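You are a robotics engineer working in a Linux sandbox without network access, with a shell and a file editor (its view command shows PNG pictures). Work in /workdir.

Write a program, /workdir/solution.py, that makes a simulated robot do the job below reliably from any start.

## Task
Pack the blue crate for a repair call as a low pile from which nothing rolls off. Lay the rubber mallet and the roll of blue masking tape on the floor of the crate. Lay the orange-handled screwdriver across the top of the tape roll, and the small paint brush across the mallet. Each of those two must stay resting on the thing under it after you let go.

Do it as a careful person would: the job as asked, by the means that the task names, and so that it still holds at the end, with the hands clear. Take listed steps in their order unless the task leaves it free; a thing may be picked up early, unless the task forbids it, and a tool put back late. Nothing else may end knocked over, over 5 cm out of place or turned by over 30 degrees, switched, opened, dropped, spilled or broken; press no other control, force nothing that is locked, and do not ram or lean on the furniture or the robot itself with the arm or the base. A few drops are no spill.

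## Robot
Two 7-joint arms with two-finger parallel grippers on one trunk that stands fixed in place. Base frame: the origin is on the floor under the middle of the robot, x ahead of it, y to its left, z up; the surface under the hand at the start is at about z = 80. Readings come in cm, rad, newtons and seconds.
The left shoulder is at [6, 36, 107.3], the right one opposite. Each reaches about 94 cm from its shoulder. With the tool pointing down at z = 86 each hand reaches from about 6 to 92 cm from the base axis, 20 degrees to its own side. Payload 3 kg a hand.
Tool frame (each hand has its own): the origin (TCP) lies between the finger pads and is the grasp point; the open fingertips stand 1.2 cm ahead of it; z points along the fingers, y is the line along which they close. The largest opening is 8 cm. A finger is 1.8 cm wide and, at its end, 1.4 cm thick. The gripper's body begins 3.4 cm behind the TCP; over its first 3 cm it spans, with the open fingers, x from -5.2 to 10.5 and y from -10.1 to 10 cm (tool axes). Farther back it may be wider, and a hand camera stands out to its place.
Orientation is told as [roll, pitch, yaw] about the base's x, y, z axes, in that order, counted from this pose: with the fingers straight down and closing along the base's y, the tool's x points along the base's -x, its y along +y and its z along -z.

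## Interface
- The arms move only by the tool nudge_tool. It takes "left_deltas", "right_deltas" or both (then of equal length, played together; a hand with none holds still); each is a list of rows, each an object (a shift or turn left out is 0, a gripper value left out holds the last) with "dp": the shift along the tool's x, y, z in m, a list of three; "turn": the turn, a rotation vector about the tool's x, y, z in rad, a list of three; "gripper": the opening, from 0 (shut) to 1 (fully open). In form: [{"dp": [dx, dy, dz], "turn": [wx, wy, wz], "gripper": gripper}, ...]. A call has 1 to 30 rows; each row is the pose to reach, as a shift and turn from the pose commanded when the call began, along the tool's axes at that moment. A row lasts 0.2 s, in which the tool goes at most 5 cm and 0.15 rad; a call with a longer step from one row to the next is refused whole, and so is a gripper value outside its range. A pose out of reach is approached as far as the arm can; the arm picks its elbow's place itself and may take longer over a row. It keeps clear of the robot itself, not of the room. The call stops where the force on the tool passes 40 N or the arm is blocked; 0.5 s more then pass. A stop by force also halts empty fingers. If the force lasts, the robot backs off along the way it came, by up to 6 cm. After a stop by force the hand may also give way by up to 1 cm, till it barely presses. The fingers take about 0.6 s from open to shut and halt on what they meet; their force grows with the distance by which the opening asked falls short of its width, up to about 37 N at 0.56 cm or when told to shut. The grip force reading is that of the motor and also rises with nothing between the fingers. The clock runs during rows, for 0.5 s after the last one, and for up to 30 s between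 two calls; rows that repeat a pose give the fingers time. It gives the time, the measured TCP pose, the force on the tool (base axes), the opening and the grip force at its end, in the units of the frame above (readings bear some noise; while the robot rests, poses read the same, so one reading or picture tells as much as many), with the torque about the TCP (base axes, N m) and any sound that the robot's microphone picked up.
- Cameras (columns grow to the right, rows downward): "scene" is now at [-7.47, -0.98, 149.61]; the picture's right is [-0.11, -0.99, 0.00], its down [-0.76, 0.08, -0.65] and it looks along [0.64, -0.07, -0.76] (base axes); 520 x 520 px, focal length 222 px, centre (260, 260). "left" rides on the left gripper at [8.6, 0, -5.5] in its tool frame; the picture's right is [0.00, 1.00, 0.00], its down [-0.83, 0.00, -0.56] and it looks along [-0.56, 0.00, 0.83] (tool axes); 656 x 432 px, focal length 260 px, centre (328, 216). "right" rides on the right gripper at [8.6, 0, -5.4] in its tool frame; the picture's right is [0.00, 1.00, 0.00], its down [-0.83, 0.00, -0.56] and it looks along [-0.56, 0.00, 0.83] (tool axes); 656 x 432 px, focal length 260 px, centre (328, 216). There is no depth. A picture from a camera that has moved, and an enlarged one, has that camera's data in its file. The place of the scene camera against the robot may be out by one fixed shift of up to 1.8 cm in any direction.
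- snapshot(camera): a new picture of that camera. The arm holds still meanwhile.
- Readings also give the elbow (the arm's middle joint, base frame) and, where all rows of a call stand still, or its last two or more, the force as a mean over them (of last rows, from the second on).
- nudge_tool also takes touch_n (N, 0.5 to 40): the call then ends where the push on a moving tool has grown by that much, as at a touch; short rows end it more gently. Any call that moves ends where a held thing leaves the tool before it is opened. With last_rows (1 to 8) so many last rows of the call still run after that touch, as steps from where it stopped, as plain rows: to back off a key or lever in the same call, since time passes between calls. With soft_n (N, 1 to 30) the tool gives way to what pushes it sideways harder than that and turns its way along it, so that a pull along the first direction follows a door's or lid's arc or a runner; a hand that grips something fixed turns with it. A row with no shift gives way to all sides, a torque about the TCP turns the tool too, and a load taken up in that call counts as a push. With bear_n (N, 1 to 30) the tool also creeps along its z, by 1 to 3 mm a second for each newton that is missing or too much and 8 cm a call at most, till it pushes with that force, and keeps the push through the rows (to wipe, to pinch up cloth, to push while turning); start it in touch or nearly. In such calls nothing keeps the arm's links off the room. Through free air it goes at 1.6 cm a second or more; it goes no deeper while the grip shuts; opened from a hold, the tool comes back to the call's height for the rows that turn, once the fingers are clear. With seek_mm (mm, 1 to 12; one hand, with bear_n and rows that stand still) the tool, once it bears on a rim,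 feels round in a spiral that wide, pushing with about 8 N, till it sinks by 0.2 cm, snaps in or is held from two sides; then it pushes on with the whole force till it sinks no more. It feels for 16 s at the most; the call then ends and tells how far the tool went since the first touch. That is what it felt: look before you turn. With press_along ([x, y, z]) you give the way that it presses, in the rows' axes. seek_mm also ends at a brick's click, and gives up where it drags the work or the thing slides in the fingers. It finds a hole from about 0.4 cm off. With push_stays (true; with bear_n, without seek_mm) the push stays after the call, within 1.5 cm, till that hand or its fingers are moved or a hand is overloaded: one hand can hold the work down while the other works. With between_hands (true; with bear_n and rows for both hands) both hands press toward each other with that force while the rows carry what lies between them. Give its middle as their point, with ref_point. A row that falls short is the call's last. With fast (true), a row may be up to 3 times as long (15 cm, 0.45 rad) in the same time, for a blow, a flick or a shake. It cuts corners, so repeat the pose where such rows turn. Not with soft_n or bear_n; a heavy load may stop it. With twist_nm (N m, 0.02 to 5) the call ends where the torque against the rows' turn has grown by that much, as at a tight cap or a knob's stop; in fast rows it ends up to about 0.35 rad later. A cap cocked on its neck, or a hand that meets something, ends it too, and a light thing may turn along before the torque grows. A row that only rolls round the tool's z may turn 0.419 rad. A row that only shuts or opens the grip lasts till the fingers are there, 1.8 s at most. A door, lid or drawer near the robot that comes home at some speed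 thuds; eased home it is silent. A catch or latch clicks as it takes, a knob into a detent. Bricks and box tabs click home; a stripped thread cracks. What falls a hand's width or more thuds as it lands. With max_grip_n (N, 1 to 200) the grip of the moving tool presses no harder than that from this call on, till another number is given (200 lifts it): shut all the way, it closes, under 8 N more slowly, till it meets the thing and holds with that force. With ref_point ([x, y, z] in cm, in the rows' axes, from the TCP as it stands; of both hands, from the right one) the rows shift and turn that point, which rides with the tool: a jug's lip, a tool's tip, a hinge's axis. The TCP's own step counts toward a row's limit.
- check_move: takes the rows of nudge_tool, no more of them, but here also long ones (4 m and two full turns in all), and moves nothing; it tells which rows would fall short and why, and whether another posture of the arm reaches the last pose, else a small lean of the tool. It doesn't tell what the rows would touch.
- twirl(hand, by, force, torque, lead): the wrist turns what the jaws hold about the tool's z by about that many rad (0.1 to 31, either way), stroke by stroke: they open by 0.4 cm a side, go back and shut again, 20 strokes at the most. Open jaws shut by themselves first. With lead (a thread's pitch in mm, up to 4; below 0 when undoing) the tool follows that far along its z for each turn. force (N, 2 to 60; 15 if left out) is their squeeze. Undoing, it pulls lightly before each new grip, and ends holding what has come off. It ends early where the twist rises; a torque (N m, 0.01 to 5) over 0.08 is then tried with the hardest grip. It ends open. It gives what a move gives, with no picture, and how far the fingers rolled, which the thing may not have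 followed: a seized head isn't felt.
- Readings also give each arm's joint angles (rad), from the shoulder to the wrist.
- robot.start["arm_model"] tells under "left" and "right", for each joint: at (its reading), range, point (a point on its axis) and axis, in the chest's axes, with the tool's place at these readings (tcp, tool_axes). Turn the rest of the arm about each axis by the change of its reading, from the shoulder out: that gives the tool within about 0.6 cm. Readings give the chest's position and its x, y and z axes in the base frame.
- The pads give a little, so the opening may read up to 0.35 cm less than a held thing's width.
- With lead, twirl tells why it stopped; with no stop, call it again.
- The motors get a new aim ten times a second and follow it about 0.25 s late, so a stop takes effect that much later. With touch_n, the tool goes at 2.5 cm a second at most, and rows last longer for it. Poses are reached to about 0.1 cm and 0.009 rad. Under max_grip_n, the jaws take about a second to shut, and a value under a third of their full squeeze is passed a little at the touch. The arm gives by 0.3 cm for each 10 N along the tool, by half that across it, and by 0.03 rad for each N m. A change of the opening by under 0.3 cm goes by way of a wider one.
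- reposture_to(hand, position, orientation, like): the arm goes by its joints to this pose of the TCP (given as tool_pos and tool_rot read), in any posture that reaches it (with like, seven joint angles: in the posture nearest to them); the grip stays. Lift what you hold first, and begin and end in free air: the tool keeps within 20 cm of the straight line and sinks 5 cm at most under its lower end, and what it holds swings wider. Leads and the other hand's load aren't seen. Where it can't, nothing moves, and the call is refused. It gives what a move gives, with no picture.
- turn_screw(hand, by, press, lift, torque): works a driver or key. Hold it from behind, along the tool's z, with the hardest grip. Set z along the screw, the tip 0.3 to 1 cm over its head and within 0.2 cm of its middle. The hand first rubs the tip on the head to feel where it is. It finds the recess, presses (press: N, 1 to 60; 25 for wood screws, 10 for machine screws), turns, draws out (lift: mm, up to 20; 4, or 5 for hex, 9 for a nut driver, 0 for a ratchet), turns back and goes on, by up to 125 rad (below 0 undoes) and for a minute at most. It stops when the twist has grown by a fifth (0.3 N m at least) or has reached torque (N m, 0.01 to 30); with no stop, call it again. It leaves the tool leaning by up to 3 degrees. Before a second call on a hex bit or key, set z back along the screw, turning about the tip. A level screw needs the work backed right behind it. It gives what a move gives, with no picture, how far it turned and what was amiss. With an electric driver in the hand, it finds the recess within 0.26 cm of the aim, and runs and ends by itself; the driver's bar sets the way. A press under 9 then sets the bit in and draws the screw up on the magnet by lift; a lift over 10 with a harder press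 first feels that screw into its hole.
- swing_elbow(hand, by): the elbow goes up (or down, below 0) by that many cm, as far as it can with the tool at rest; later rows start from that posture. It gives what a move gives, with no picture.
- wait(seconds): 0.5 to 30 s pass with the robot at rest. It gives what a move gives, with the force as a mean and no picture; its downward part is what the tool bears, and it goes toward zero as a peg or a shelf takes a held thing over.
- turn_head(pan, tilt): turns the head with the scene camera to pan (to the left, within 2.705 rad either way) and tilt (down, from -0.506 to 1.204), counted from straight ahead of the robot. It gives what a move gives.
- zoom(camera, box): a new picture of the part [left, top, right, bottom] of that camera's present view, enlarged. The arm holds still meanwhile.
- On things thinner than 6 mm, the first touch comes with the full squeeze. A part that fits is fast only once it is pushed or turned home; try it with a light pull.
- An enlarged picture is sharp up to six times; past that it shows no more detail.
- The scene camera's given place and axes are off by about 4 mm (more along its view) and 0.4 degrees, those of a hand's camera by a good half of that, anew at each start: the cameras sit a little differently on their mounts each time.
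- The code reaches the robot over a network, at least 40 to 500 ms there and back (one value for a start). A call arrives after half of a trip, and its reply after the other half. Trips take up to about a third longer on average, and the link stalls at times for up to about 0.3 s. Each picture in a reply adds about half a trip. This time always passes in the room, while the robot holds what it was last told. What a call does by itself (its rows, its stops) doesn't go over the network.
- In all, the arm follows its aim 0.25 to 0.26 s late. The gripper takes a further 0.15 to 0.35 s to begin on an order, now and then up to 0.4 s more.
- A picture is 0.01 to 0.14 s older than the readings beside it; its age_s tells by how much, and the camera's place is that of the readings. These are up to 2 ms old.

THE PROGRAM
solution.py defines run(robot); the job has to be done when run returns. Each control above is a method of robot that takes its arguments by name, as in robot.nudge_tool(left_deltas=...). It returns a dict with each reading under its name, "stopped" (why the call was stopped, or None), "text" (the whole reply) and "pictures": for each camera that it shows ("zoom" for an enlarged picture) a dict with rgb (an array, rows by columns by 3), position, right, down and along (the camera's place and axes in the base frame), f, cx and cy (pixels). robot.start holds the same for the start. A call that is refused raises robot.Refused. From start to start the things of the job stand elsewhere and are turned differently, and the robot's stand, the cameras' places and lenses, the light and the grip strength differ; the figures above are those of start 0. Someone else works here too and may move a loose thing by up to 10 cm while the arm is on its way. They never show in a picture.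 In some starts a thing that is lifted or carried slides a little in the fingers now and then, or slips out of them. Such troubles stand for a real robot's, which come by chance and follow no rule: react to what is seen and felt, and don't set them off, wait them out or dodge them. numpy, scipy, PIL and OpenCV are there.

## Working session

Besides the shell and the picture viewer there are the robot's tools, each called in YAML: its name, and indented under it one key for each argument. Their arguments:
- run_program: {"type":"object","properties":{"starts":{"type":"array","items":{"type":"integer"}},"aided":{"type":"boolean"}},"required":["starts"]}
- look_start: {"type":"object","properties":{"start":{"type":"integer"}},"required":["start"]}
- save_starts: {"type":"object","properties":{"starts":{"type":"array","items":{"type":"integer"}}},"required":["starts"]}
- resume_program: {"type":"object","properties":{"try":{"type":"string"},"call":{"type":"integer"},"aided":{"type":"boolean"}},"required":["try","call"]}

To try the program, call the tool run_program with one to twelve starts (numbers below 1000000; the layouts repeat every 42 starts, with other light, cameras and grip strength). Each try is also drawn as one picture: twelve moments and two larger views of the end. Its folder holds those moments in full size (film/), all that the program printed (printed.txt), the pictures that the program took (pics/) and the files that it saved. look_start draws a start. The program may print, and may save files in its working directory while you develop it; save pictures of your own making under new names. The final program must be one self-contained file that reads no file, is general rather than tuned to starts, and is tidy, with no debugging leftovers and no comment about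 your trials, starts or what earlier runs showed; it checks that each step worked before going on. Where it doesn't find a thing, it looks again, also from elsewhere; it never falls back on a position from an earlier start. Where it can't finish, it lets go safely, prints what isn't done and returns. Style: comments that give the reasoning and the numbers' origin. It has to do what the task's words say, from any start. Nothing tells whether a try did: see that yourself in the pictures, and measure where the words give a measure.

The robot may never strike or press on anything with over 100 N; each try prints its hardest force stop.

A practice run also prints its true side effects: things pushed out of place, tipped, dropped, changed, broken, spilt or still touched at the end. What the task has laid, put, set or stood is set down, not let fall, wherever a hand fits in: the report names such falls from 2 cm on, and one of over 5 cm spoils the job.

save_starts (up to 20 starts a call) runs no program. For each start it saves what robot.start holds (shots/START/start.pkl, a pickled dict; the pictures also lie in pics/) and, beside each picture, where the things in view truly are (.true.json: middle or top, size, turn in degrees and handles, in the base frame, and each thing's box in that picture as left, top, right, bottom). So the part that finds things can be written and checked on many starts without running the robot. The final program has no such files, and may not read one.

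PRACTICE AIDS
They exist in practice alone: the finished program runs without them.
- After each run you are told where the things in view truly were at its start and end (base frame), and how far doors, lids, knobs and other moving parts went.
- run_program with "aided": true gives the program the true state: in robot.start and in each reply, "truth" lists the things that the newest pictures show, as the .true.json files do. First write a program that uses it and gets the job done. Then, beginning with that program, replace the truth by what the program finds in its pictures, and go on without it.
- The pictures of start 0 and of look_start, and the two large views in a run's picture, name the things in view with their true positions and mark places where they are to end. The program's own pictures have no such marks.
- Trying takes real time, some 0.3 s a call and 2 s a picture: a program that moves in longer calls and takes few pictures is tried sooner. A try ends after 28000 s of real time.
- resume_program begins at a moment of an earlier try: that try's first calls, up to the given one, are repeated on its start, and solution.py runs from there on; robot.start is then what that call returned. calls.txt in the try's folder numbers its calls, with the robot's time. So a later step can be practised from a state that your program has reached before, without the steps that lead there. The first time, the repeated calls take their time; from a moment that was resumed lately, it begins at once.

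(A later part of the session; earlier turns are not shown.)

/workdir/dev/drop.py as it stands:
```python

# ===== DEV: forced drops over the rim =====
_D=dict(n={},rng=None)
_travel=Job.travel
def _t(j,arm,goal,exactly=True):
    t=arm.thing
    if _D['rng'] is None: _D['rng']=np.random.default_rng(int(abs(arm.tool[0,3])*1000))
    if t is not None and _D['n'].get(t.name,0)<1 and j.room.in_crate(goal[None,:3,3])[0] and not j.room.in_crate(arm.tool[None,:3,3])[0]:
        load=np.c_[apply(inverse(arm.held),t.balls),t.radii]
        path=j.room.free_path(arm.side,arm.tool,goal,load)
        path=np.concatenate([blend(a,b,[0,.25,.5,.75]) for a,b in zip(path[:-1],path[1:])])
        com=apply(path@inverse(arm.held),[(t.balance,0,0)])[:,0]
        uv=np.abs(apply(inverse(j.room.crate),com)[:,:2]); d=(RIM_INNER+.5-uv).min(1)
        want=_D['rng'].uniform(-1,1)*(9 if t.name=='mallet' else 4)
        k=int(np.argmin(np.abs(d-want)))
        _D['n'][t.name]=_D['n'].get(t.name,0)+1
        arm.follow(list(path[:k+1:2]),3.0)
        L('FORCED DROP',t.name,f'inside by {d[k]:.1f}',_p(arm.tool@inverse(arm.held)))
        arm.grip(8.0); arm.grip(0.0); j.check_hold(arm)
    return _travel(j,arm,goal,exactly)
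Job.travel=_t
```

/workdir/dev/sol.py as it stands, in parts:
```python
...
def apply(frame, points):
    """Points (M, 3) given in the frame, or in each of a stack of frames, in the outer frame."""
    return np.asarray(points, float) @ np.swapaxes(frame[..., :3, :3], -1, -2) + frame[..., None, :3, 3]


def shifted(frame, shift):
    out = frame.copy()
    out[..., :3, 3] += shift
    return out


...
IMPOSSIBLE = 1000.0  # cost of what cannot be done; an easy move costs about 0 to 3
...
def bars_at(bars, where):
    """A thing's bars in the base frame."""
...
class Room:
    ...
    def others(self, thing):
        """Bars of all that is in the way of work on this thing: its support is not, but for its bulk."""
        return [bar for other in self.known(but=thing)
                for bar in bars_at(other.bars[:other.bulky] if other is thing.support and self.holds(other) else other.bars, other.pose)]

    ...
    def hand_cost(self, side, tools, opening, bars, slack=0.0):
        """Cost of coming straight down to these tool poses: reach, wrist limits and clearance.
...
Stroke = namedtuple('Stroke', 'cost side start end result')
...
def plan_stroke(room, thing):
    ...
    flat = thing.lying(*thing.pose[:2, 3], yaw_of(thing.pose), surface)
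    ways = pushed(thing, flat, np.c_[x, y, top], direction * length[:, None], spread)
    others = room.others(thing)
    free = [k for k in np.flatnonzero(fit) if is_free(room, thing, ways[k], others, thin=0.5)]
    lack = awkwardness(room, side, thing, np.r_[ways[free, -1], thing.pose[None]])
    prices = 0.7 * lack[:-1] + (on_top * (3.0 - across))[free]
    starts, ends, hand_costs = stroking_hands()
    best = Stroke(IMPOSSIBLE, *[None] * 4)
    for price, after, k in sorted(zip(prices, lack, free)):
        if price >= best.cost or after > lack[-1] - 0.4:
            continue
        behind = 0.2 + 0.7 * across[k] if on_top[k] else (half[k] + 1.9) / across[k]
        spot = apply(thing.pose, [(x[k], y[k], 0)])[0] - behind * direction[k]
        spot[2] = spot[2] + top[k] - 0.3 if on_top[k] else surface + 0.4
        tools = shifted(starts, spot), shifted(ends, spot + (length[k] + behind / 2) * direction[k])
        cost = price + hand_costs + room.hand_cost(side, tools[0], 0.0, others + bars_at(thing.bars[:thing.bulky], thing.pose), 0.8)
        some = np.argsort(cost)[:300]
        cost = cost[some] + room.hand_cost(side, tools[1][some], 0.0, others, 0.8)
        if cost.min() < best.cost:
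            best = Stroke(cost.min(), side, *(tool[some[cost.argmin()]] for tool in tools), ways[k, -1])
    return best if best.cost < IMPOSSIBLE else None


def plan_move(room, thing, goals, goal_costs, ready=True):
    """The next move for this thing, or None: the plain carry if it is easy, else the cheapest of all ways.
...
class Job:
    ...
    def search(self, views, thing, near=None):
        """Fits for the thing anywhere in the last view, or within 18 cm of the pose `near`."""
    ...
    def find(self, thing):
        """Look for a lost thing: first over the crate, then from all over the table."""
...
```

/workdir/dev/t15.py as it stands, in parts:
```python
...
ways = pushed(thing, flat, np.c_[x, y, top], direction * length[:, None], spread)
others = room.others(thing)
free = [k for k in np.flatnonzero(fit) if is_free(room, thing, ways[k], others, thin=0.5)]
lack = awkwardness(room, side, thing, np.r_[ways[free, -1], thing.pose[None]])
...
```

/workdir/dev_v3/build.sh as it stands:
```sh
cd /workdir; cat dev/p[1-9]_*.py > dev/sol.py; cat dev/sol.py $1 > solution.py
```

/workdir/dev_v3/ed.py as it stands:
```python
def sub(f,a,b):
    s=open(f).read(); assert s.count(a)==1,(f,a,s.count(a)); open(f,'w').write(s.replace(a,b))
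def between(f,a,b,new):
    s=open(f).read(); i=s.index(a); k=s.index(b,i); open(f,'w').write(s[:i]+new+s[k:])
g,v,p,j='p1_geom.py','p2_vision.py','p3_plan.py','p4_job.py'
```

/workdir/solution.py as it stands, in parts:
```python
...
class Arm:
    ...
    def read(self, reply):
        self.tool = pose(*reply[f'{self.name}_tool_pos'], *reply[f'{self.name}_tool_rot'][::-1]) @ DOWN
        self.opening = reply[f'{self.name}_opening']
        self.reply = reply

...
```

```bash
cd /workdir/dev; cat > /tmp/e.py <<'EOF'
from ed import *
between(p,"    for price, after, k in sorted(zip(prices, lack, free)):","    return best if best.cost < IMPOSSIBLE else None\n\n\ndef plan_move",
'''    # At the very end of its reach the hand may come down short of the best spot on top.
    options = [(price + 3 * short, k, short) for price, after, k in zip(prices, lack, free) if after < lack[-1] - 0.4
               for short in ((0.0, 0.7, 1.4) if on_top[k] else (0.0,))]
    for price, k, short in sorted(options):
        if price >= best.cost:
            break
        behind = 0.2 + 0.7 * across[k] - short if on_top[k] else (half[k] + 1.9) / across[k]
        spot = apply(thing.pose, [(x[k], y[k], 0)])[0] - behind * direction[k]
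        spot[2] = spot[2] + top[k] - 0.3 if on_top[k] else surface + 0.4
        tools = shifted(starts, spot), shifted(ends, spot + (length[k] + behind / 2) * direction[k])
        cost = price + hand_costs + room.hand_cost(side, tools[0], 0.0, others + bulk, 0.8)
        some = np.argsort(cost)[:300]
        cost = cost[some] + room.hand_cost(side, tools[1][some], 0.0, others, 0.8)
        if cost.min() < best.cost:
            best = Stroke(cost.min(), side, *(tool[some[cost.argmin()]] for tool in tools), ways[k, -1])
''')
sub(p,"    others = room.others(thing)\n    free = [k","    others, bulk = room.others(thing), bars_at(thing.bars[:thing.bulky], thing.pose)\n    free = [k")
EOF
python /tmp/e.py || PYTHONPATH=. python /tmp/e.py; bash build.sh dev/hook.py; OMP_NUM_THREADS=1 python t3.py 6 13 5 0
```

```text
6 (-1, 1) | mal R(2,7d) | tap L(1,0d) | bru liftR(2,0d->75,-48,156) | scr strokeR(25,48d,z84.7,-3,1) strokeR(18,34d,z84.4,-4,1) R(7,9d*) | bru R(1,0d) 14.2
13 (-1, -1) | mal L(1,15d) | tap L(0,0d) | scr strokeR(24,41d,z84.9,-4,-1) strokeR(16,28d,z84.7,-4,-1) R(4,5d) | bru R(1,0d) 11.8
5 (-1, 1) | mal L(2,14d) | tap L(1,7d) | scr strokeR(18,28d,z84.4,-4,-2) R(3,9d) | bru R(1,0d) 7.6
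0 (-1, 1) | mal liftL(15,15d*->58,-8,60) R(1,0d) | tap L(0,0d) | scr R(5,28d) | bru strokeR(11,28d,z82.1,5,-8) R(3,0d) 8.8Traceback (most recent call last):
  File "/tmp/e.py", line 1, in <module>
    from ed import *
ModuleNotFoundError: No module named 'ed'
```

```bash
cd /workdir/dev; sed -i 's/path=j.room.free_path(arm.side,arm.tool,goal,load)/path=j.room.free_path(arm.side,arm.tool,goal,load,j.room.ceiling(t))/' drop.py; python -c "import ast;ast.parse(open('../solution.py').read())"
```

```text
(no output)
```

run_program:
  starts: [6,0,9,14]
  aided: true

```text
start 6: the program ran to its end; ended at 574 s after 234 calls; force stops 0; side effects: none; picture: runs/020_start6/film.png
truly, at the start (base frame, cm): rubber mallet middle [70.8, 18.5, 82.9], turned -178.0 degrees; blue crate top [68.7, -12.9, 80.6], turned -83.0 degrees; masking tape middle [78.3, 33.0, 81.2], turned -89.0 degrees; cross screwdriver middle [97.0, -43.8, 81.5], turned 78.0 degrees; paint brush middle [81.9, -48.4, 80.6], turned 156.0 degrees; blue crate middle [68.7, -12.9, 87.5], turned -83.0 degrees
truly, at the end (base frame, cm): rubber mallet middle [64.6, -13.8, 83.5], turned -62.0 degrees; blue crate top [68.7, -12.9, 80.6], turned -83.0 degrees; masking tape middle [69.7, -4.5, 81.8], turned 41.0 degrees; cross screwdriver middle [66.6, -2.5, 84.0], turned 144.0 degrees; paint brush middle [65.9, -16.6, 84.3], turned 30.0 degrees
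Trying again: there is less room for the hand at the screwdriver than it seemed.
Packed: mallet and tape on the floor of the crate, screwdriver on the tape, brush on the mallet.

start 0: the program ran to its end; ended at 1001 s after 492 calls; force stops 0; side effects: tape on the floor; picture: runs/020_start0/film.png
truly, at the start (base frame, cm): rubber mallet middle [65.9, 20.0, 82.9], turned -180.0 degrees; blue crate top [62.2, -8.6, 80.6], turned 80.0 degrees; masking tape middle [65.9, 32.0, 81.2], turned 90.0 degrees; cross screwdriver middle [97.1, -46.9, 81.5], turned 0.0 degrees; paint brush middle [59.4, -35.2, 80.6], turned -172.0 degrees; blue crate middle [62.2, -8.6, 87.5], turned 80.0 degrees; wound stator middle [104.4, 19.8, 93.5], turned 180.0 degrees; wound stator middle [104.3, 15.4, 97.2], turned -180.0 degrees; wound stator middle [104.4, 24.2, 89.8], turned 90.0 degrees
truly, at the end (base frame, cm): rubber mallet middle [66.2, -9.9, 83.5], turned -120.0 degrees; blue crate top [62.2, -8.6, 80.6], turned 80.0 degrees; masking tape middle [63.0, 60.2, 1.2], turned -95.0 degrees; cross screwdriver middle [97.1, -46.9, 81.5], turned 0.0 degrees; paint brush middle [59.4, -35.2, 80.6], turned -172.0 degrees; blue crate middle [62.2, -8.6, 87.5], turned 80.0 degrees
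Trying again: the tape slipped out of the fingers.
Trying again: the tape is not where it was.
Trying again: the tape is not where it was.
Trying again: the tape is not where it was.
Trying again: the tape is not where it was.
solution.py:335: RuntimeWarning: invalid value encountered in scalar divide
  weight[back] *= weight[~back].sum() / weight[back].sum()  # so that bare table scores nothing
Trying again: the tape is not where it was.
Trying again: the tape lies elsewhere now.
Trying again: the tape is not where it was.
Trying again: the tape is not where it was.
Trying again: the tape is not where it was.
Trying again: the tape is not where it was.
Trying again: the tape is not where it was.
Trying again: the tape is not where it was.
Trying again: the tape is not where it was.
Trying again: the tape is not where it was.
Trying again: the tape is not where it was.
Trying again: the tape is not where it was.
Trying again: the tape is not where it was.
ot.snapshot(camera=self.name)['pictures'][self.name], self.tool, self.opening)
                ~~~~~~~~~~~~~~~~~~~^^^^^^^^^^^^^^^^^^
  File "solution.py", line 1690, in g
    if _S['t']>1000: raise KeyError('dev time cap')
                     ^^^^^^^^^^^^^^^^^^^^^^^^^^^^^^
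KeyError: 'dev time cap'

start 9: the program ran to its end; ended at 501 s after 245 calls; force stops 0; side effects: brush on the floor; brush was dropped, not set down; paint brush was let fall 77 cm into its place; picture: runs/020_start9/film.png
truly, at the start (base frame, cm): rubber mallet middle [82.3, 25.3, 82.9], turned -97.0 degrees; blue crate top [76.1, -23.3, 80.6], turned -1.0 degrees; masking tape middle [59.3, 10.1, 81.2], turned -9.0 degrees; cross screwdriver middle [91.7, -51.9, 81.5], turned -178.0 degrees; paint brush middle [71.5, -49.6, 80.6], turned -20.0 degrees; blue crate middle [76.1, -23.3, 87.5], turned -1.0 degrees
truly, at the end (base frame, cm): rubber mallet middle [76.1, -19.1, 83.5], turned -22.0 degrees; blue crate top [76.1, -23.3, 80.6], turned -1.0 degrees; masking tape middle [68.2, -25.6, 81.8], turned 146.0 degrees; cross screwdriver middle [70.6, -27.5, 83.5], turned -33.0 degrees; paint brush middle [75.4, -74.8, 0.5], turned -46.0 degrees
Trying again: the brush slipped out of the fingers.
Not finished: the brush is nowhere to be seen. Not in place: brush.

start 14: the program ran to its end; ended at 533 s after 258 calls; force stops 0; side effects: none; picture: runs/020_start14/film.png
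truly, at the start (base frame, cm): rubber mallet middle [81.3, 21.8, 82.9], turned 176.0 degrees; blue crate top [78.6, -12.7, 80.6], turned -102.0 degrees; masking tape middle [92.6, 37.6, 81.2], turned -5.0 degrees; cross screwdriver middle [94.0, -42.3, 81.5], turned 8.0 degrees; paint brush middle [58.1, -45.1, 80.6], turned 28.0 degrees; blue crate middle [78.6, -12.7, 87.5], turned -102.0 degrees
truly, at the end (base frame, cm): rubber mallet middle [74.4, -11.7, 83.5], turned 57.0 degrees; masking tape middle [79.4, -21.1, 81.8], turned 48.0 degrees; cross screwdriver middle [81.4, -24.0, 84.0], turned -59.0 degrees; paint brush middle [76.5, -9.1, 84.3], turned 147.0 degrees
Trying again: the mallet cannot be put there as it is held.
Trying again: the tape slipped out of the fingers.
Trying again: the tape slipped out of the fingers.
Packed: mallet and tape on the floor of the crate, screwdriver on the tape, brush on the mallet.
```

```bash
cd /workdir; grep -n "" runs/020_start0/log.txt | sed -n 1,75p | cut -c1-230
```

```text
1:[9 14s]  see mallet True q0.78/1.00 n9 (65.74,20.32,81.97 y-179.0 p-1.1 r0.0) ERR s0.16 l-0.32 y1.0 tz82.9 tilt0
2:[9 14s]  see tape True q0.95/1.00 n9 (65.47,32.31,81.24 y42.7 p0.3 r0.1) ERR s0.31 l0.43 y0.0 tz81.2 tilt0
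3:[9 14s]  see screwdriver True q0.65/0.88 n9 (96.80,-46.74,81.31 y0.2 p2.5 r0.0) ERR s-0.30 l0.16 y0.2 tz81.5 tilt0
4:[9 14s]  see brush True q0.78/1.00 n9 (59.72,-35.16,80.60 y-172.3 p-0.1 r-0.0) ERR s-0.32 l0.01 y-0.3 tz80.6 tilt0
5:[9 14s] ADVANCE [[-0.176, -0.372], [0.232, 0.274]]
6:[10 32s] PICK mallet left c7.8 o8.0 tilt13 (59.48,22.31,82.23 y-179.0 p-11.4 r6.8) at [ 6.2 -0.   0.4] stop None
7:[14 40s]  see mallet True q0.83/0.63 n1 (65.85,19.77,82.08 y-179.2 p-1.1 r0.1) ERR s0.05 l0.23 y0.8 tz82.9 tilt0
8:[17 47s]  see mallet True q0.67/0.61 n1 (65.87,19.81,82.07 y-179.2 p-2.6 r-0.0) ERR s0.03 l0.19 y0.8 tz82.9 tilt0
9:[20 53s]  gripped 2.4 (-6.10,-0.03,0.58 y-1.2 p10.3 r-6.9)
10:[23 58s]  held mallet (-6.05,0.20,0.98 y-1.7 p13.9 r-6.7) open2.32 ERR s-0.14 l0.30 y-2.1 tz100.2 tilt4
11:[25 62s]  held mallet (-6.03,0.20,1.09 y-1.0 p14.7 r-6.5) open2.28 ERR s-0.01 l0.31 y-1.4 tz99.9 tilt5
12:[28 69s]  held mallet (-6.02,0.24,1.05 y-0.6 p13.2 r-6.3) open2.27 ERR s0.01 l0.38 y-1.1 tz86.3 tilt8
13:[30 73s]    stop  [62.87, -14.95, 83.32] [0.3, -0.1, -3.3]
14:[30 73s]  down (66.16,-9.91,82.70 y-121.2 p-3.4 r-0.0) dz-0.08
15:[37 84s]  crate (62.19,-8.50,80.60 y80.3 p-0.0 r0.0) ERR s0.10 l0.03 y0.3 tz87.5 tilt0
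16:[37 84s]  see mallet True q0.74/0.80 n1 (66.00,-9.86,82.61 y-118.1 p-1.3 r-0.4) ERR s0.07 l-0.19 y1.9 tz83.5 tilt0
17:[37 84s] ADVANCE [[1.276, -0.871], [-0.154, -0.398]]
18:[38 90s] STRAIGHTEN left [0.665, -1.122, -0.876, 2.379, -0.77, 1.655, 0.098]
19:[39 93s]   -> [-0.522, -0.586, -0.089, 2.449, -0.054, 1.276, -0.586]
20:[39 93s] PICK tape left c0.0 o4.4 tilt0 (67.98,36.29,81.52 y-32.3 p0.2 r-0.2) at [-0.   4.7  0.3] stop None
21:[42 97s]  see tape True q0.99/1.00 n1 (65.75,32.36,81.19 y46.1 p-0.3 r0.4) ERR s0.36 l0.15 y0.0 tz81.2 tilt0
22:[45 104s]  see tape True q1.00/0.86 n1 (65.79,32.34,81.14 y53.3 p-0.6 r0.3) ERR s0.34 l0.11 y0.0 tz81.2 tilt0
23:[48 110s]  gripped 1.82 (0.12,-4.67,-0.43 y0.3 p-0.1 r0.3)
24:[51 115s]  held tape (-0.09,-4.52,-0.50 y0.2 p-2.4 r1.0) open1.82 ERR s0.16 l0.00 y0.0 tz99.2 tilt0
25:[52 120s]    stop stopped in row 22 (left hand): the held thing left the tool; the commanded pose is now the measured one [63.22, 5.64, 104.0] [0.0, -0.8, 0.3]
26:[52 120s] SETBACK the tape slipped out of the fingers
27:[52 120s] FIND tape
28:[56 131s]  crate (62.23,-8.56,80.60 y80.0 p-0.0 r0.0) ERR s0.05 l-0.02 y0.0 tz87.5 tilt0
29:[59 134s]  see tape True q0.61/1.00 n12 (90.79,36.99,81.54 y51.9 p3.9 r-16.6) ERR s20.70 l29.70 y0.0 tz1.2 tilt180
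30:[59 134s] ADVANCE [[-0.731, 0.079], [0.384, 0.257]]
31:[60 139s] PICK tape left c0.6 o4.4 tilt17 (87.00,34.20,81.79 y-52.6 p-17.1 r0.5) at [-0.   4.7  0.3] stop None
32:[63 145s]  see tape False q0.10/1.00 n1 (92.36,37.28,81.78 y52.2 p2.5 r-16.7) ERR s20.27 l31.25 y0.0 tz1.2 tilt180
33:[63 145s] SETBACK the tape is not where it was
34:[63 145s] FIND tape
35:[67 155s]  crate (62.28,-8.56,80.60 y80.0 p-0.0 r0.0) ERR s0.05 l-0.07 y0.0 tz87.5 tilt0
36:[84 185s]  see tape True q0.64/1.00 n36 (90.27,36.97,81.53 y51.7 p4.8 r-16.1) ERR s20.77 l29.19 y0.0 tz1.2 tilt180
37:[84 185s] ADVANCE [[-0.682, 0.054], [0.422, 0.22]]
38:[85 190s] PICK tape left c0.6 o4.4 tilt17 (86.48,34.19,81.86 y-52.6 p-16.8 r-0.5) at [-0.   4.7  0.3] stop None
39:[88 197s]  see tape False q0.06/1.00 n1 (90.24,36.22,81.71 y52.6 p3.9 r-16.1) ERR s21.52 l29.23 y0.0 tz1.2 tilt180
40:[88 197s] SETBACK the tape is not where it was
41:[88 197s] FIND tape
42:[92 206s]  crate (62.27,-8.61,80.60 y80.0 p-0.0 r0.0) ERR s-0.00 l-0.07 y0.0 tz87.5 tilt0
43:[109 236s]  see tape True q0.65/1.00 n36 (91.29,37.63,81.02 y-13.6 p-16.2 r-10.0) ERR s20.02 l30.15 y0.0 tz1.2 tilt180
44:[109 236s] ADVANCE [[-0.656, 0.017], [0.459, 0.176]]
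45:[110 242s] PICK tape left c1.4 o4.4 tilt19 (88.75,33.76,82.01 y-29.1 p-18.3 r-5.5) at [0.  4.7 0.6] stop None
46:[113 248s]  see tape False q0.42/0.98 n1 (90.88,38.89,84.98 y-8.6 p-18.0 r-64.1) ERR s18.80 l29.64 y0.0 tz1.2 tilt180
47:[113 248s] SETBACK the tape is not where it was
48:[113 248s] FIND tape
49:[117 258s]  crate (62.27,-8.61,80.60 y80.0 p-0.0 r0.0) ERR s-0.00 l-0.07 y0.0 tz87.5 tilt0
50:[136 295s]  see tape True q0.62/1.00 n36 (90.69,37.06,81.45 y15.0 p-7.5 r-15.9) ERR s20.64 l29.60 y0.0 tz1.2 tilt180
51:[136 295s] ADVANCE [[-0.677, 0.035], [0.529, 0.101]]
52:[137 300s] PICK tape left c0.7 o4.4 tilt18 (87.24,33.88,81.85 y-45.9 p-17.7 r-1.4) at [-0.   4.7  0.3] stop None
53:[140 306s]  see tape False q0.09/1.00 n1 (90.62,36.64,81.54 y15.1 p-8.5 r-15.9) ERR s21.06 l29.57 y0.0 tz1.2 tilt180
54:[140 306s] SETBACK the tape is not where it was
55:[140 306s] FIND tape
56:[144 316s]  crate (62.27,-8.61,80.60 y80.0 p-0.0 r0.0) ERR s-0.00 l-0.07 y0.0 tz87.5 tilt0
57:[170 357s]  see tape True q0.51/0.87 n48 (94.19,-51.69,81.25 y24.4 p-0.2 r0.0) ERR s108.75 l40.82 y0.0 tz1.2 tilt180
58:[170 357s] ADVANCE [[-0.632, -0.005], [0.351, -0.229]]
59:[170 357s] PICK tape right c11.5 o8.0 tilt28 (88.62,-56.10,81.75 y-50.7 p-27.5 r0.2) at [0.1 4.7 0.5] stop (78.00,-44.50,81.25 y-140.6 p-0.0 r0.0)
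60:[173 362s]  see tape False q-0.03/0.67 n1 (94.27,-51.54,81.25 y24.4 p0.0 r0.0) ERR s108.59 l40.89 y0.0 tz1.2 tilt180
61:[173 362s] SETBACK the tape is not where it was
62:[173 362s] FIND tape
63:[176 367s]  crate (62.22,-8.60,80.60 y80.0 p-0.0 r0.0) ERR s-0.00 l-0.02 y0.0 tz87.5 tilt0
64:[201 419s]  see tape True q0.80/0.96 n42 (59.15,33.93,82.05 y85.7 p32.2 r-1.3) ERR s26.50 l-1.55 y0.0 tz1.2 tilt180
65:[201 419s] ADVANCE [[-0.649, 0.012], [0.539, -0.166]]
66:[202 424s] PICK tape left c0.5 o4.4 tilt26 (54.54,33.34,82.85 y102.4 p24.6 r6.7) at [0.  4.7 0.3] stop None
67:[205 430s]  see tape True q0.75/1.00 n1 (59.41,35.45,83.80 y87.9 p64.9 r-1.3) ERR s24.97 l-1.42 y0.0 tz1.2 tilt180
68:[205 430s] SETBACK the tape lies elsewhere now
69:[205 430s] ADVANCE [[-0.6, 0.522], [0.108, -0.59]]
70:[205 430s] PICK tape left c2.1 o4.4 tilt58 (54.85,35.15,84.92 y115.5 p55.4 r12.2) at [0.  4.7 0.3] stop None
71:[208 433s]  see tape False q0.47/0.21 n1 (59.57,35.81,84.27 y86.8 p64.9 r-21.8) ERR s24.60 l-1.29 y0.0 tz1.2 tilt180
72:[208 433s] SETBACK the tape is not where it was
73:[208 433s] FIND tape
74:[212 444s]  crate (62.27,-8.61,80.60 y80.0 p-0.0 r0.0) ERR s-0.00 l-0.07 y0.0 tz87.5 tilt0
75:[221 463s] STRAIGHTEN right [0.12, -0.745, -0.607, 2.447, -0.4, 1.36, -0.262]
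```

```bash
cd /workdir; grep -n "" runs/020_start9/log.txt | tail -32 | cut -c1-230; tail -60 runs/020_start9/calls.txt | head -45 | cut -c1-200
```

```text
59:[132 284s]  held screwdriver (-1.19,-0.08,0.11 y-178.8 p-23.6 r-0.5) open2.6 ERR s0.06 l0.40 y3.8 tz98.8 tilt128
60:[135 291s]  held screwdriver (-1.18,-0.14,0.12 y-178.7 p-23.4 r-0.4) open2.6 ERR s-0.01 l0.41 y2.9 tz86.1 tilt128
61:[137 297s]    stop  [65.95, 9.03, 81.88] [-0.6, -0.4, -0.2]
62:[137 297s]  down (66.00,7.50,81.30 y-85.1 p2.3 r0.0) dz0.17
63:[144 307s]  see screwdriver True q0.75/1.00 n1 (65.97,7.94,81.30 y-85.0 p2.4 r0.0) ERR s-0.02 l0.37 y2.0 tz81.0 tilt137
64:[144 307s] ADVANCE [[0.075, -0.562], [0.33, 0.379]]
65:[144 307s] PICK screwdriver right c0.3 o5.8 tilt5 (65.51,12.90,81.91 y94.8 p-0.1 r-4.6) at [-5.   0.   0.4] stop None
66:[147 312s]  see screwdriver True q0.86/0.83 n1 (65.99,8.02,81.32 y-84.6 p3.2 r0.0) ERR s-0.10 l0.39 y2.4 tz81.0 tilt137
67:[150 319s]  see screwdriver True q0.92/0.78 n1 (65.97,8.04,81.33 y-84.6 p3.8 r0.0) ERR s-0.12 l0.38 y2.4 tz81.0 tilt137
68:[153 324s]  gripped 3.27 (-4.93,0.02,-0.56 y-179.8 p2.4 r0.1)
69:[156 329s]  held screwdriver (-5.06,0.01,-0.32 y179.8 p-0.2 r0.1) open3.27 ERR s-0.06 l0.38 y2.7 tz98.7 tilt138
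70:[158 332s]  held screwdriver (-5.10,-0.04,-0.20 y179.5 p-1.4 r0.1) open3.25 ERR s0.03 l0.36 y3.4 tz98.3 tilt132
71:[158 332s]  below tape (68.23,-25.52,81.88 y-73.8 p0.3 r-0.0) ERR s0.02 l-0.08 y0.0 tz81.8 tilt0
72:[161 339s]  held screwdriver (-5.04,-0.03,-0.35 y179.5 p0.7 r0.2) open3.25 ERR s-0.06 l0.43 y2.9 tz85.9 tilt132
73:[161 339s]  below tape (68.20,-25.53,81.87 y-73.7 p0.3 r-0.0) ERR s0.04 l-0.05 y0.0 tz81.8 tilt0
74:[163 343s]    stop  [66.46, -24.62, 84.74] [1.5, -0.1, 0.3]
75:[163 343s]  down (70.79,-27.03,84.04 y-30.0 p4.0 r0.0) dz0.06
76:[170 356s]  crate (76.07,-23.47,80.60 y179.0 p-0.0 r0.0) ERR s-0.03 l-0.17 y0.0 tz87.5 tilt0
77:[170 356s]  see screwdriver True q0.64/0.90 n1 (70.77,-27.17,83.85 y-29.9 p9.3 r1.1) ERR s-0.04 l0.37 y3.1 tz83.5 tilt135
78:[170 356s] ADVANCE [[0.075, -0.562], [-0.255, 0.408]]
79:[170 356s] PICK brush right c1.5 o6.1 tilt0 (73.67,-50.60,81.45 y-20.3 p0.1 r-0.0) at [2.5 0.  0.9] stop None
80:[173 360s]  see brush True q0.80/0.99 n1 (71.20,-49.66,80.62 y-20.2 p-0.2 r-0.0) ERR s-0.26 l-0.16 y-0.2 tz80.6 tilt0
81:[176 368s]  see brush True q0.76/0.96 n1 (71.33,-49.73,80.61 y-20.5 p0.3 r-0.0) ERR s-0.12 l-0.18 y-0.5 tz80.6 tilt0
82:[179 374s]  gripped 3.49 (-2.53,-0.01,-0.79 y0.1 p-0.1 r-0.3)
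83:[181 378s]    stop stopped in row 11 (right hand): the held thing left the tool; the commanded pose is now the measured one [73.67, -50.73, 96.38] [-0.2, -0.6, 0.0]
84:[181 378s] SETBACK the brush slipped out of the fingers
85:[183 381s] FIND brush
86:[186 385s]  crate (76.22,-23.47,80.60 y179.0 p-0.0 r0.0) ERR s0.12 l-0.17 y0.0 tz87.5 tilt0
87:[213 432s]  see brush False q0.28/1.00 n46 (84.55,38.48,80.60 y16.9 p-0.4 r-0.0) ERR s-75.13 l85.27 y62.9 tz0.5 tilt179
88:[217 441s]  crate (76.27,-23.52,80.60 y179.0 p-0.0 r0.0) ERR s0.17 l-0.22 y0.0 tz87.5 tilt0
89:[244 496s]  see brush False q0.40/0.99 n98 (106.71,-59.02,80.63 y84.3 p-3.1 r-3.0) ERR s10.40 l33.49 y130.3 tz0.5 tilt179
90:[245 501s] END real 906 layings {'mallet': 1, 'tape': 1, 'screwdriver': 1, 'brush': 0}
186 385.5 s snapshot
187 387.0 s nudge_tool
188 389.3 s nudge_tool
189 389.4 s snapshot
190 390.5 s nudge_tool
191 392.9 s nudge_tool
192 393.0 s snapshot
193 394.2 s nudge_tool
194 397.1 s nudge_tool
195 397.2 s snapshot
196 398.2 s nudge_tool
197 400.7 s nudge_tool
198 400.8 s snapshot
199 404.6 s nudge_tool
200 405.4 s nudge_tool
201 408.5 s nudge_tool
202 408.6 s snapshot
203 412.2 s nudge_tool
204 413.0 s nudge_tool
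205 418.4 s nudge_tool
206 418.6 s snapshot
207 419.6 s nudge_tool
208 421.6 s nudge_tool
209 421.7 s snapshot
210 427.0 s nudge_tool
211 428.1 s nudge_tool
212 432.1 s nudge_tool
213 432.2 s snapshot
214 436.6 s nudge_tool
215 437.4 s nudge_tool
216 441.4 s nudge_tool
217 441.6 s snapshot
218 443.3 s nudge_tool
219 445.5 s nudge_tool
220 445.7 s snapshot
221 447.5 s nudge_tool
222 449.6 s nudge_tool
223 449.8 s snapshot
224 451.9 s nudge_tool
225 455.0 s nudge_tool
226 455.1 s snapshot
227 456.4 s nudge_tool
228 459.4 s nudge_tool
229 459.5 s snapshot
230 464.4 s nudge_tool
```

```bash
cd /workdir; cat > dev/slips.py <<'EOF'
import glob,re,sys
for f in sorted(glob.glob('/workdir/runs/*/log.txt')):
    L=open(f).read().split('\n')
    for i,l in enumerate(L):
        if 'slipped out' in l:
            name=re.search(r'the (\w+) slipped',l).group(1)
            prev=L[i-1]
            forced=any('FORCED' in x for x in L[max(0,i-2):i])
            at=re.search(r'\[(-?[\d.]+), (-?[\d.]+), (-?[\d.]+)\]',prev)
            pick=[x for x in L[:i] if 'PICK' in x][-1]
            nxt=next((x for x in L[i:] if f'see {name}' in x),'')
            print(f.split('/')[-2],name,'FORCED '+prev[prev.find('inside'):][:45] if forced else at and at.group(0),'| from',re.search(r'\(([^ ]*) ',pick).group(1),'| then',nxt[nxt.find('see')+5+len(name):][:110])
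EOF
python dev/slips.py; grep -c . /dev/null; for f in runs/01[2346]*/log.txt runs/020*/log.txt; do echo -n "$(grep -c ' gripped' $f) "; done
```

```text
012_start11 mallet [69.72, 26.91, 85.59] | from 69.56,26.86,82.58 | then True q0.81/0.80 n10 (77.40,27.33,82.21 y-177.4 p-2.6 r-0.1) ERR s0.09 l-0.43 y0.6 tz82.9 tilt0
013_start14 mallet [74.76, 22.35, 85.51] | from 75.87,22.19,82.40 | then True q0.87/0.81 n10 (81.48,21.56,82.09 y175.9 p-3.3 r-0.1) ERR s0.01 l0.14 y-0.1 tz82.9 tilt0
013_start14 tape [67.58, 18.43, 87.59] | from 90.48,41.69,81.70 | then True q0.78/0.90 n3 (63.46,20.75,81.25 y45.7 p-0.5 r0.1) ERR s-0.07 l-0.03 y0.0 tz81.2 tilt0
013_start14 brush [60.13, -44.08, 94.83] | from 60.20,-43.92,81.47 | then True q0.78/1.00 n10 (60.46,-43.95,80.60 y16.4 p0.2 r-0.0) ERR s-0.24 l0.02 y0.4 tz80.6 tilt0
013_start5 screwdriver [87.79, -39.37, 84.68] | from 87.68,-39.38,82.55 | then True q0.68/1.00 n10 (90.02,-45.81,81.28 y-70.0 p1.7 r-0.1) ERR s0.17 l0.17 y2.0 tz81.5 tilt65
013_start9 tape [61.65, 6.25, 104.03] | from 58.47,14.75,81.55 | then True q0.97/1.00 n3 (58.68,9.74,81.25 y108.6 p-0.1 r0.0) ERR s0.10 l-0.15 y0.0 tz81.2 tilt0
013_start9 tape None | from 54.22,8.24,81.55 | then True q0.97/1.00 n3 (59.10,9.43,81.25 y84.3 p0.0 r0.0) ERR s0.09 l-0.17 y0.0 tz81.2 tilt0
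016_start0 mallet [61.93, -6.91, 101.6] | from 57.17,29.76,83.70 | then True q0.70/0.63 n46 (51.83,-13.52,83.24 y12.4 p6.5 r8.1) ERR s-2.25 l-1.93 y7.4 tz92.1 tilt42
016_start2 mallet [68.23, 30.08, 97.91] | from 68.51,29.96,82.25 | then True q0.76/1.00 n10 (77.99,28.93,81.97 y-176.5 p-1.7 r-0.3) ERR s-0.08 l0.18 y0.5 tz82.9 tilt0
016_start2 tape [68.11, 16.94, 105.87] | from 73.64,42.63,81.58 | then True q0.97/1.00 n9 (64.35,24.13,81.23 y-128.1 p-0.4 r-0.1) ERR s0.36 l-0.00 y0.0 tz81.2 tilt0
016_start3 mallet [79.81, 18.39, 85.68] | from 79.59,17.99,82.68 | then True q0.77/0.87 n9 (72.36,17.91,82.01 y4.0 p-1.6 r-0.2) ERR s0.25 l-0.12 y-1.0 tz82.9 tilt0
016_start4 tape [71.02, 6.64, 105.91] | from 80.68,36.41,81.59 | then True q0.84/1.00 n3 (77.30,13.35,81.24 y26.5 p-0.0 r-0.1) ERR s-0.04 l0.10 y0.0 tz81.2 tilt0
017_start0 mallet FORCED inside by -7.7 (65.74,20.67,99.76 y-177.1 p-1 | from 59.49,22.32,82.28 | then True q0.67/1.00 n17 (69.61,14.30,82.22 y-179.1 p-5.3 r0.3) ERR s-0.59 l-0.35 y4.9 tz83.2 tilt122
017_start1 mallet FORCED inside by -4.9 (67.33,7.69,100.51 y123.4 p-2. | from 59.74,18.70,82.68 | then True q0.80/0.83 n45 (74.24,7.38,82.12 y143.3 p-4.7 r0.1) ERR s0.06 l-0.31 y0.3 tz82.9 tilt0
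017_start1 tape FORCED inside by -3.5 (70.76,9.99,104.76 y9.3 p-0.8  | from 74.51,36.74,81.58 | then True q0.97/1.00 n15 (73.44,14.39,81.30 y-99.0 p-1.1 r1.1) ERR s-0.29 l-0.14 y0.0 tz81.2 tilt180
017_start1 screwdriver FORCED inside by 3.8 (71.28,-25.28,106.86 y-43.8 p3. | from 73.51,-52.74,81.91 | then True q0.68/0.95 n27 (71.30,-25.21,81.90 y-43.1 p2.5 r-0.0) ERR s-0.08 l-0.22 y-1.1 tz82.1 tilt0
017_start11 mallet FORCED inside by 6.8 (79.22,10.95,103.71 y-157.6 p-3 | from 76.44,26.68,82.71 | then True q0.70/1.00 n8 (77.81,9.11,91.81 y-167.1 p44.9 r-4.2) ERR s-0.77 l-0.12 y-2.1 tz92.6 tilt45
017_start11 tape FORCED inside by -1.7 (73.52,15.92,105.91 y151.3 p0. | from 66.72,35.36,81.54 | then True q0.88/0.61 n3 (80.58,34.32,81.26 y-158.6 p0.9 r-0.4) ERR s0.51 l-0.02 y0.0 tz81.2 tilt180
017_start11 screwdriver FORCED inside by -3.3 (84.31,-28.59,102.87 y1.1 p2.6 | from 81.94,-46.88,81.92 | then True q0.76/1.00 n18 (77.85,-31.20,81.28 y-7.1 p1.7 r-0.1) ERR s0.38 l-0.37 y-3.1 tz81.1 tilt115
017_start11 screwdriver [69.25, -38.77, 93.77] | from 69.02,-38.92,82.23 | then True q0.78/0.87 n7 (74.29,-39.36,81.29 y-8.0 p2.4 r-0.1) ERR s0.22 l-0.24 y-2.0 tz81.1 tilt115
017_start11 screwdriver [70.43, -29.08, 102.02] | from 69.38,-38.79,82.21 | then True q0.84/0.85 n7 (75.34,-40.67,81.30 y2.4 p2.4 r0.1) ERR s0.15 l0.22 y1.4 tz81.5 tilt22
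017_start11 brush FORCED inside by 2.0 (65.73,-22.98,105.44 y177.1 p0. | from 59.65,-46.05,81.48 | then True q0.56/0.73 n46 (67.11,-25.55,80.61 y164.9 p0.6 r0.1) ERR s-0.62 l1.54 y9.9 tz82.3 tilt89
017_start12 mallet FORCED inside by 3.7 (76.04,9.98,105.49 y-83.5 p-2.5 | from 75.82,20.19,82.58 | then True q0.83/0.75 n8 (75.95,2.20,93.19 y-72.1 p54.4 r2.6) ERR s-0.27 l-0.30 y5.9 tz94.0 tilt54
017_start12 tape FORCED inside by -1.9 (68.57,6.89,105.11 y-85.5 p0.9 | from 78.21,29.17,81.56 | then True q0.98/1.00 n3 (65.96,24.70,81.26 y140.0 p-0.1 r-0.4) ERR s0.14 l0.00 y0.0 tz81.2 tilt180
017_start12 tape None | from 70.22,22.71,81.56 | then True q0.97/1.00 n9 (68.93,14.97,81.25 y-174.6 p0.2 r0.1) ERR s-0.24 l0.03 y0.0 tz81.2 tilt180
017_start12 tape [74.69, 18.51, 96.13] | from 74.11,19.55,81.56 | then True q0.96/1.00 n9 (70.63,16.57,81.25 y85.2 p0.1 r-0.1) ERR s-0.22 l-0.06 y0.0 tz81.2 tilt180
017_start15 mallet FORCED inside by -2.2 (63.78,0.82,102.21 y106.7 p-3. | from 58.30,20.00,82.67 | then True q0.86/0.98 n27 (61.92,9.39,93.48 y93.8 p56.3 r-4.4) ERR s-0.06 l0.39 y-3.2 tz93.6 tilt55
017_start15 tape FORCED inside by -3.8 (64.72,16.06,104.20 y-146.9 p0 | from 64.79,30.70,81.66 | then True q0.98/1.00 n3 (62.02,25.80,81.28 y140.0 p-0.5 r-0.7) ERR s-0.30 l-0.01 y0.0 tz81.2 tilt0
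017_start15 screwdriver [88.35, -42.34, 97.89] | from 88.26,-41.98,82.30 | then True q0.74/1.00 n18 (83.12,-40.09,81.37 y175.2 p2.6 r0.1) ERR s-0.23 l0.07 y1.2 tz81.5 tilt22
017_start15 screwdriver FORCED inside by 1.3 (77.74,-30.28,102.62 y-131.1 p3 | from 88.00,-40.61,82.29 | then True q0.69/0.86 n8 (73.80,-29.93,81.85 y-166.1 p3.8 r0.1) ERR s-0.54 l0.34 y2.9 tz81.8 tilt101
017_start18 mallet FORCED inside by -2.9 (72.38,9.50,103.20 y170.6 p-2. | from 68.39,21.46,82.51 | then True q0.80/1.00 n17 (81.90,17.16,81.95 y162.2 p-1.5 r0.2) ERR s-0.60 l0.27 y-0.8 tz81.3 tilt173
017_start18 tape FORCED inside by -2.2 (65.26,9.21,107.17 y-178.0 p0. | from 91.78,39.95,81.77 | then True q0.95/1.00 n3 (66.43,30.32,81.24 y62.3 p-0.0 r-0.0) ERR s0.46 l-0.26 y0.0 tz81.2 tilt180
017_start18 screwdriver FORCED inside by 1.2 (70.54,-19.47,104.55 y129.8 p3. | from 88.80,-40.21,81.96 | then True q0.70/1.00 n9 (75.20,-18.71,81.91 y163.9 p3.7 r0.1) ERR s0.16 l0.16 y-0.1 tz81.4 tilt173
020_start0 tape [63.22, 5.64, 104.0] | from 67.98,36.29,81.52 | then True q0.61/1.00 n12 (90.79,36.99,81.54 y51.9 p3.9 r-16.6) ERR s20.70 l29.70 y0.0 tz1.2 tilt180
020_start14 tape [79.8, 30.91, 104.1] | from 90.02,41.56,81.71 | then True q0.92/1.00 n3 (82.98,29.69,81.27 y-42.1 p0.2 r0.6) ERR s-0.03 l0.12 y0.0 tz81.2 tilt0
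020_start14 tape [63.6, 11.51, 104.11] | from 59.21,18.77,81.66 | then True q0.98/1.00 n3 (63.44,21.14,81.26 y169.6 p0.2 r-0.4) ERR s-0.02 l-0.05 y0.0 tz81.2 tilt0
020_start9 brush [73.67, -50.73, 96.38] | from 73.67,-50.60,81.45 | then False q0.28/1.00 n46 (84.55,38.48,80.60 y16.9 p-0.4 r-0.0) ERR s-75.13 l85.27 y62.9 tz0.5 tilt179
0
6 4 6 9 9 5 7 4 2 4 7 5 4 1 4 6 5 6 4 2 9 5 6 
```

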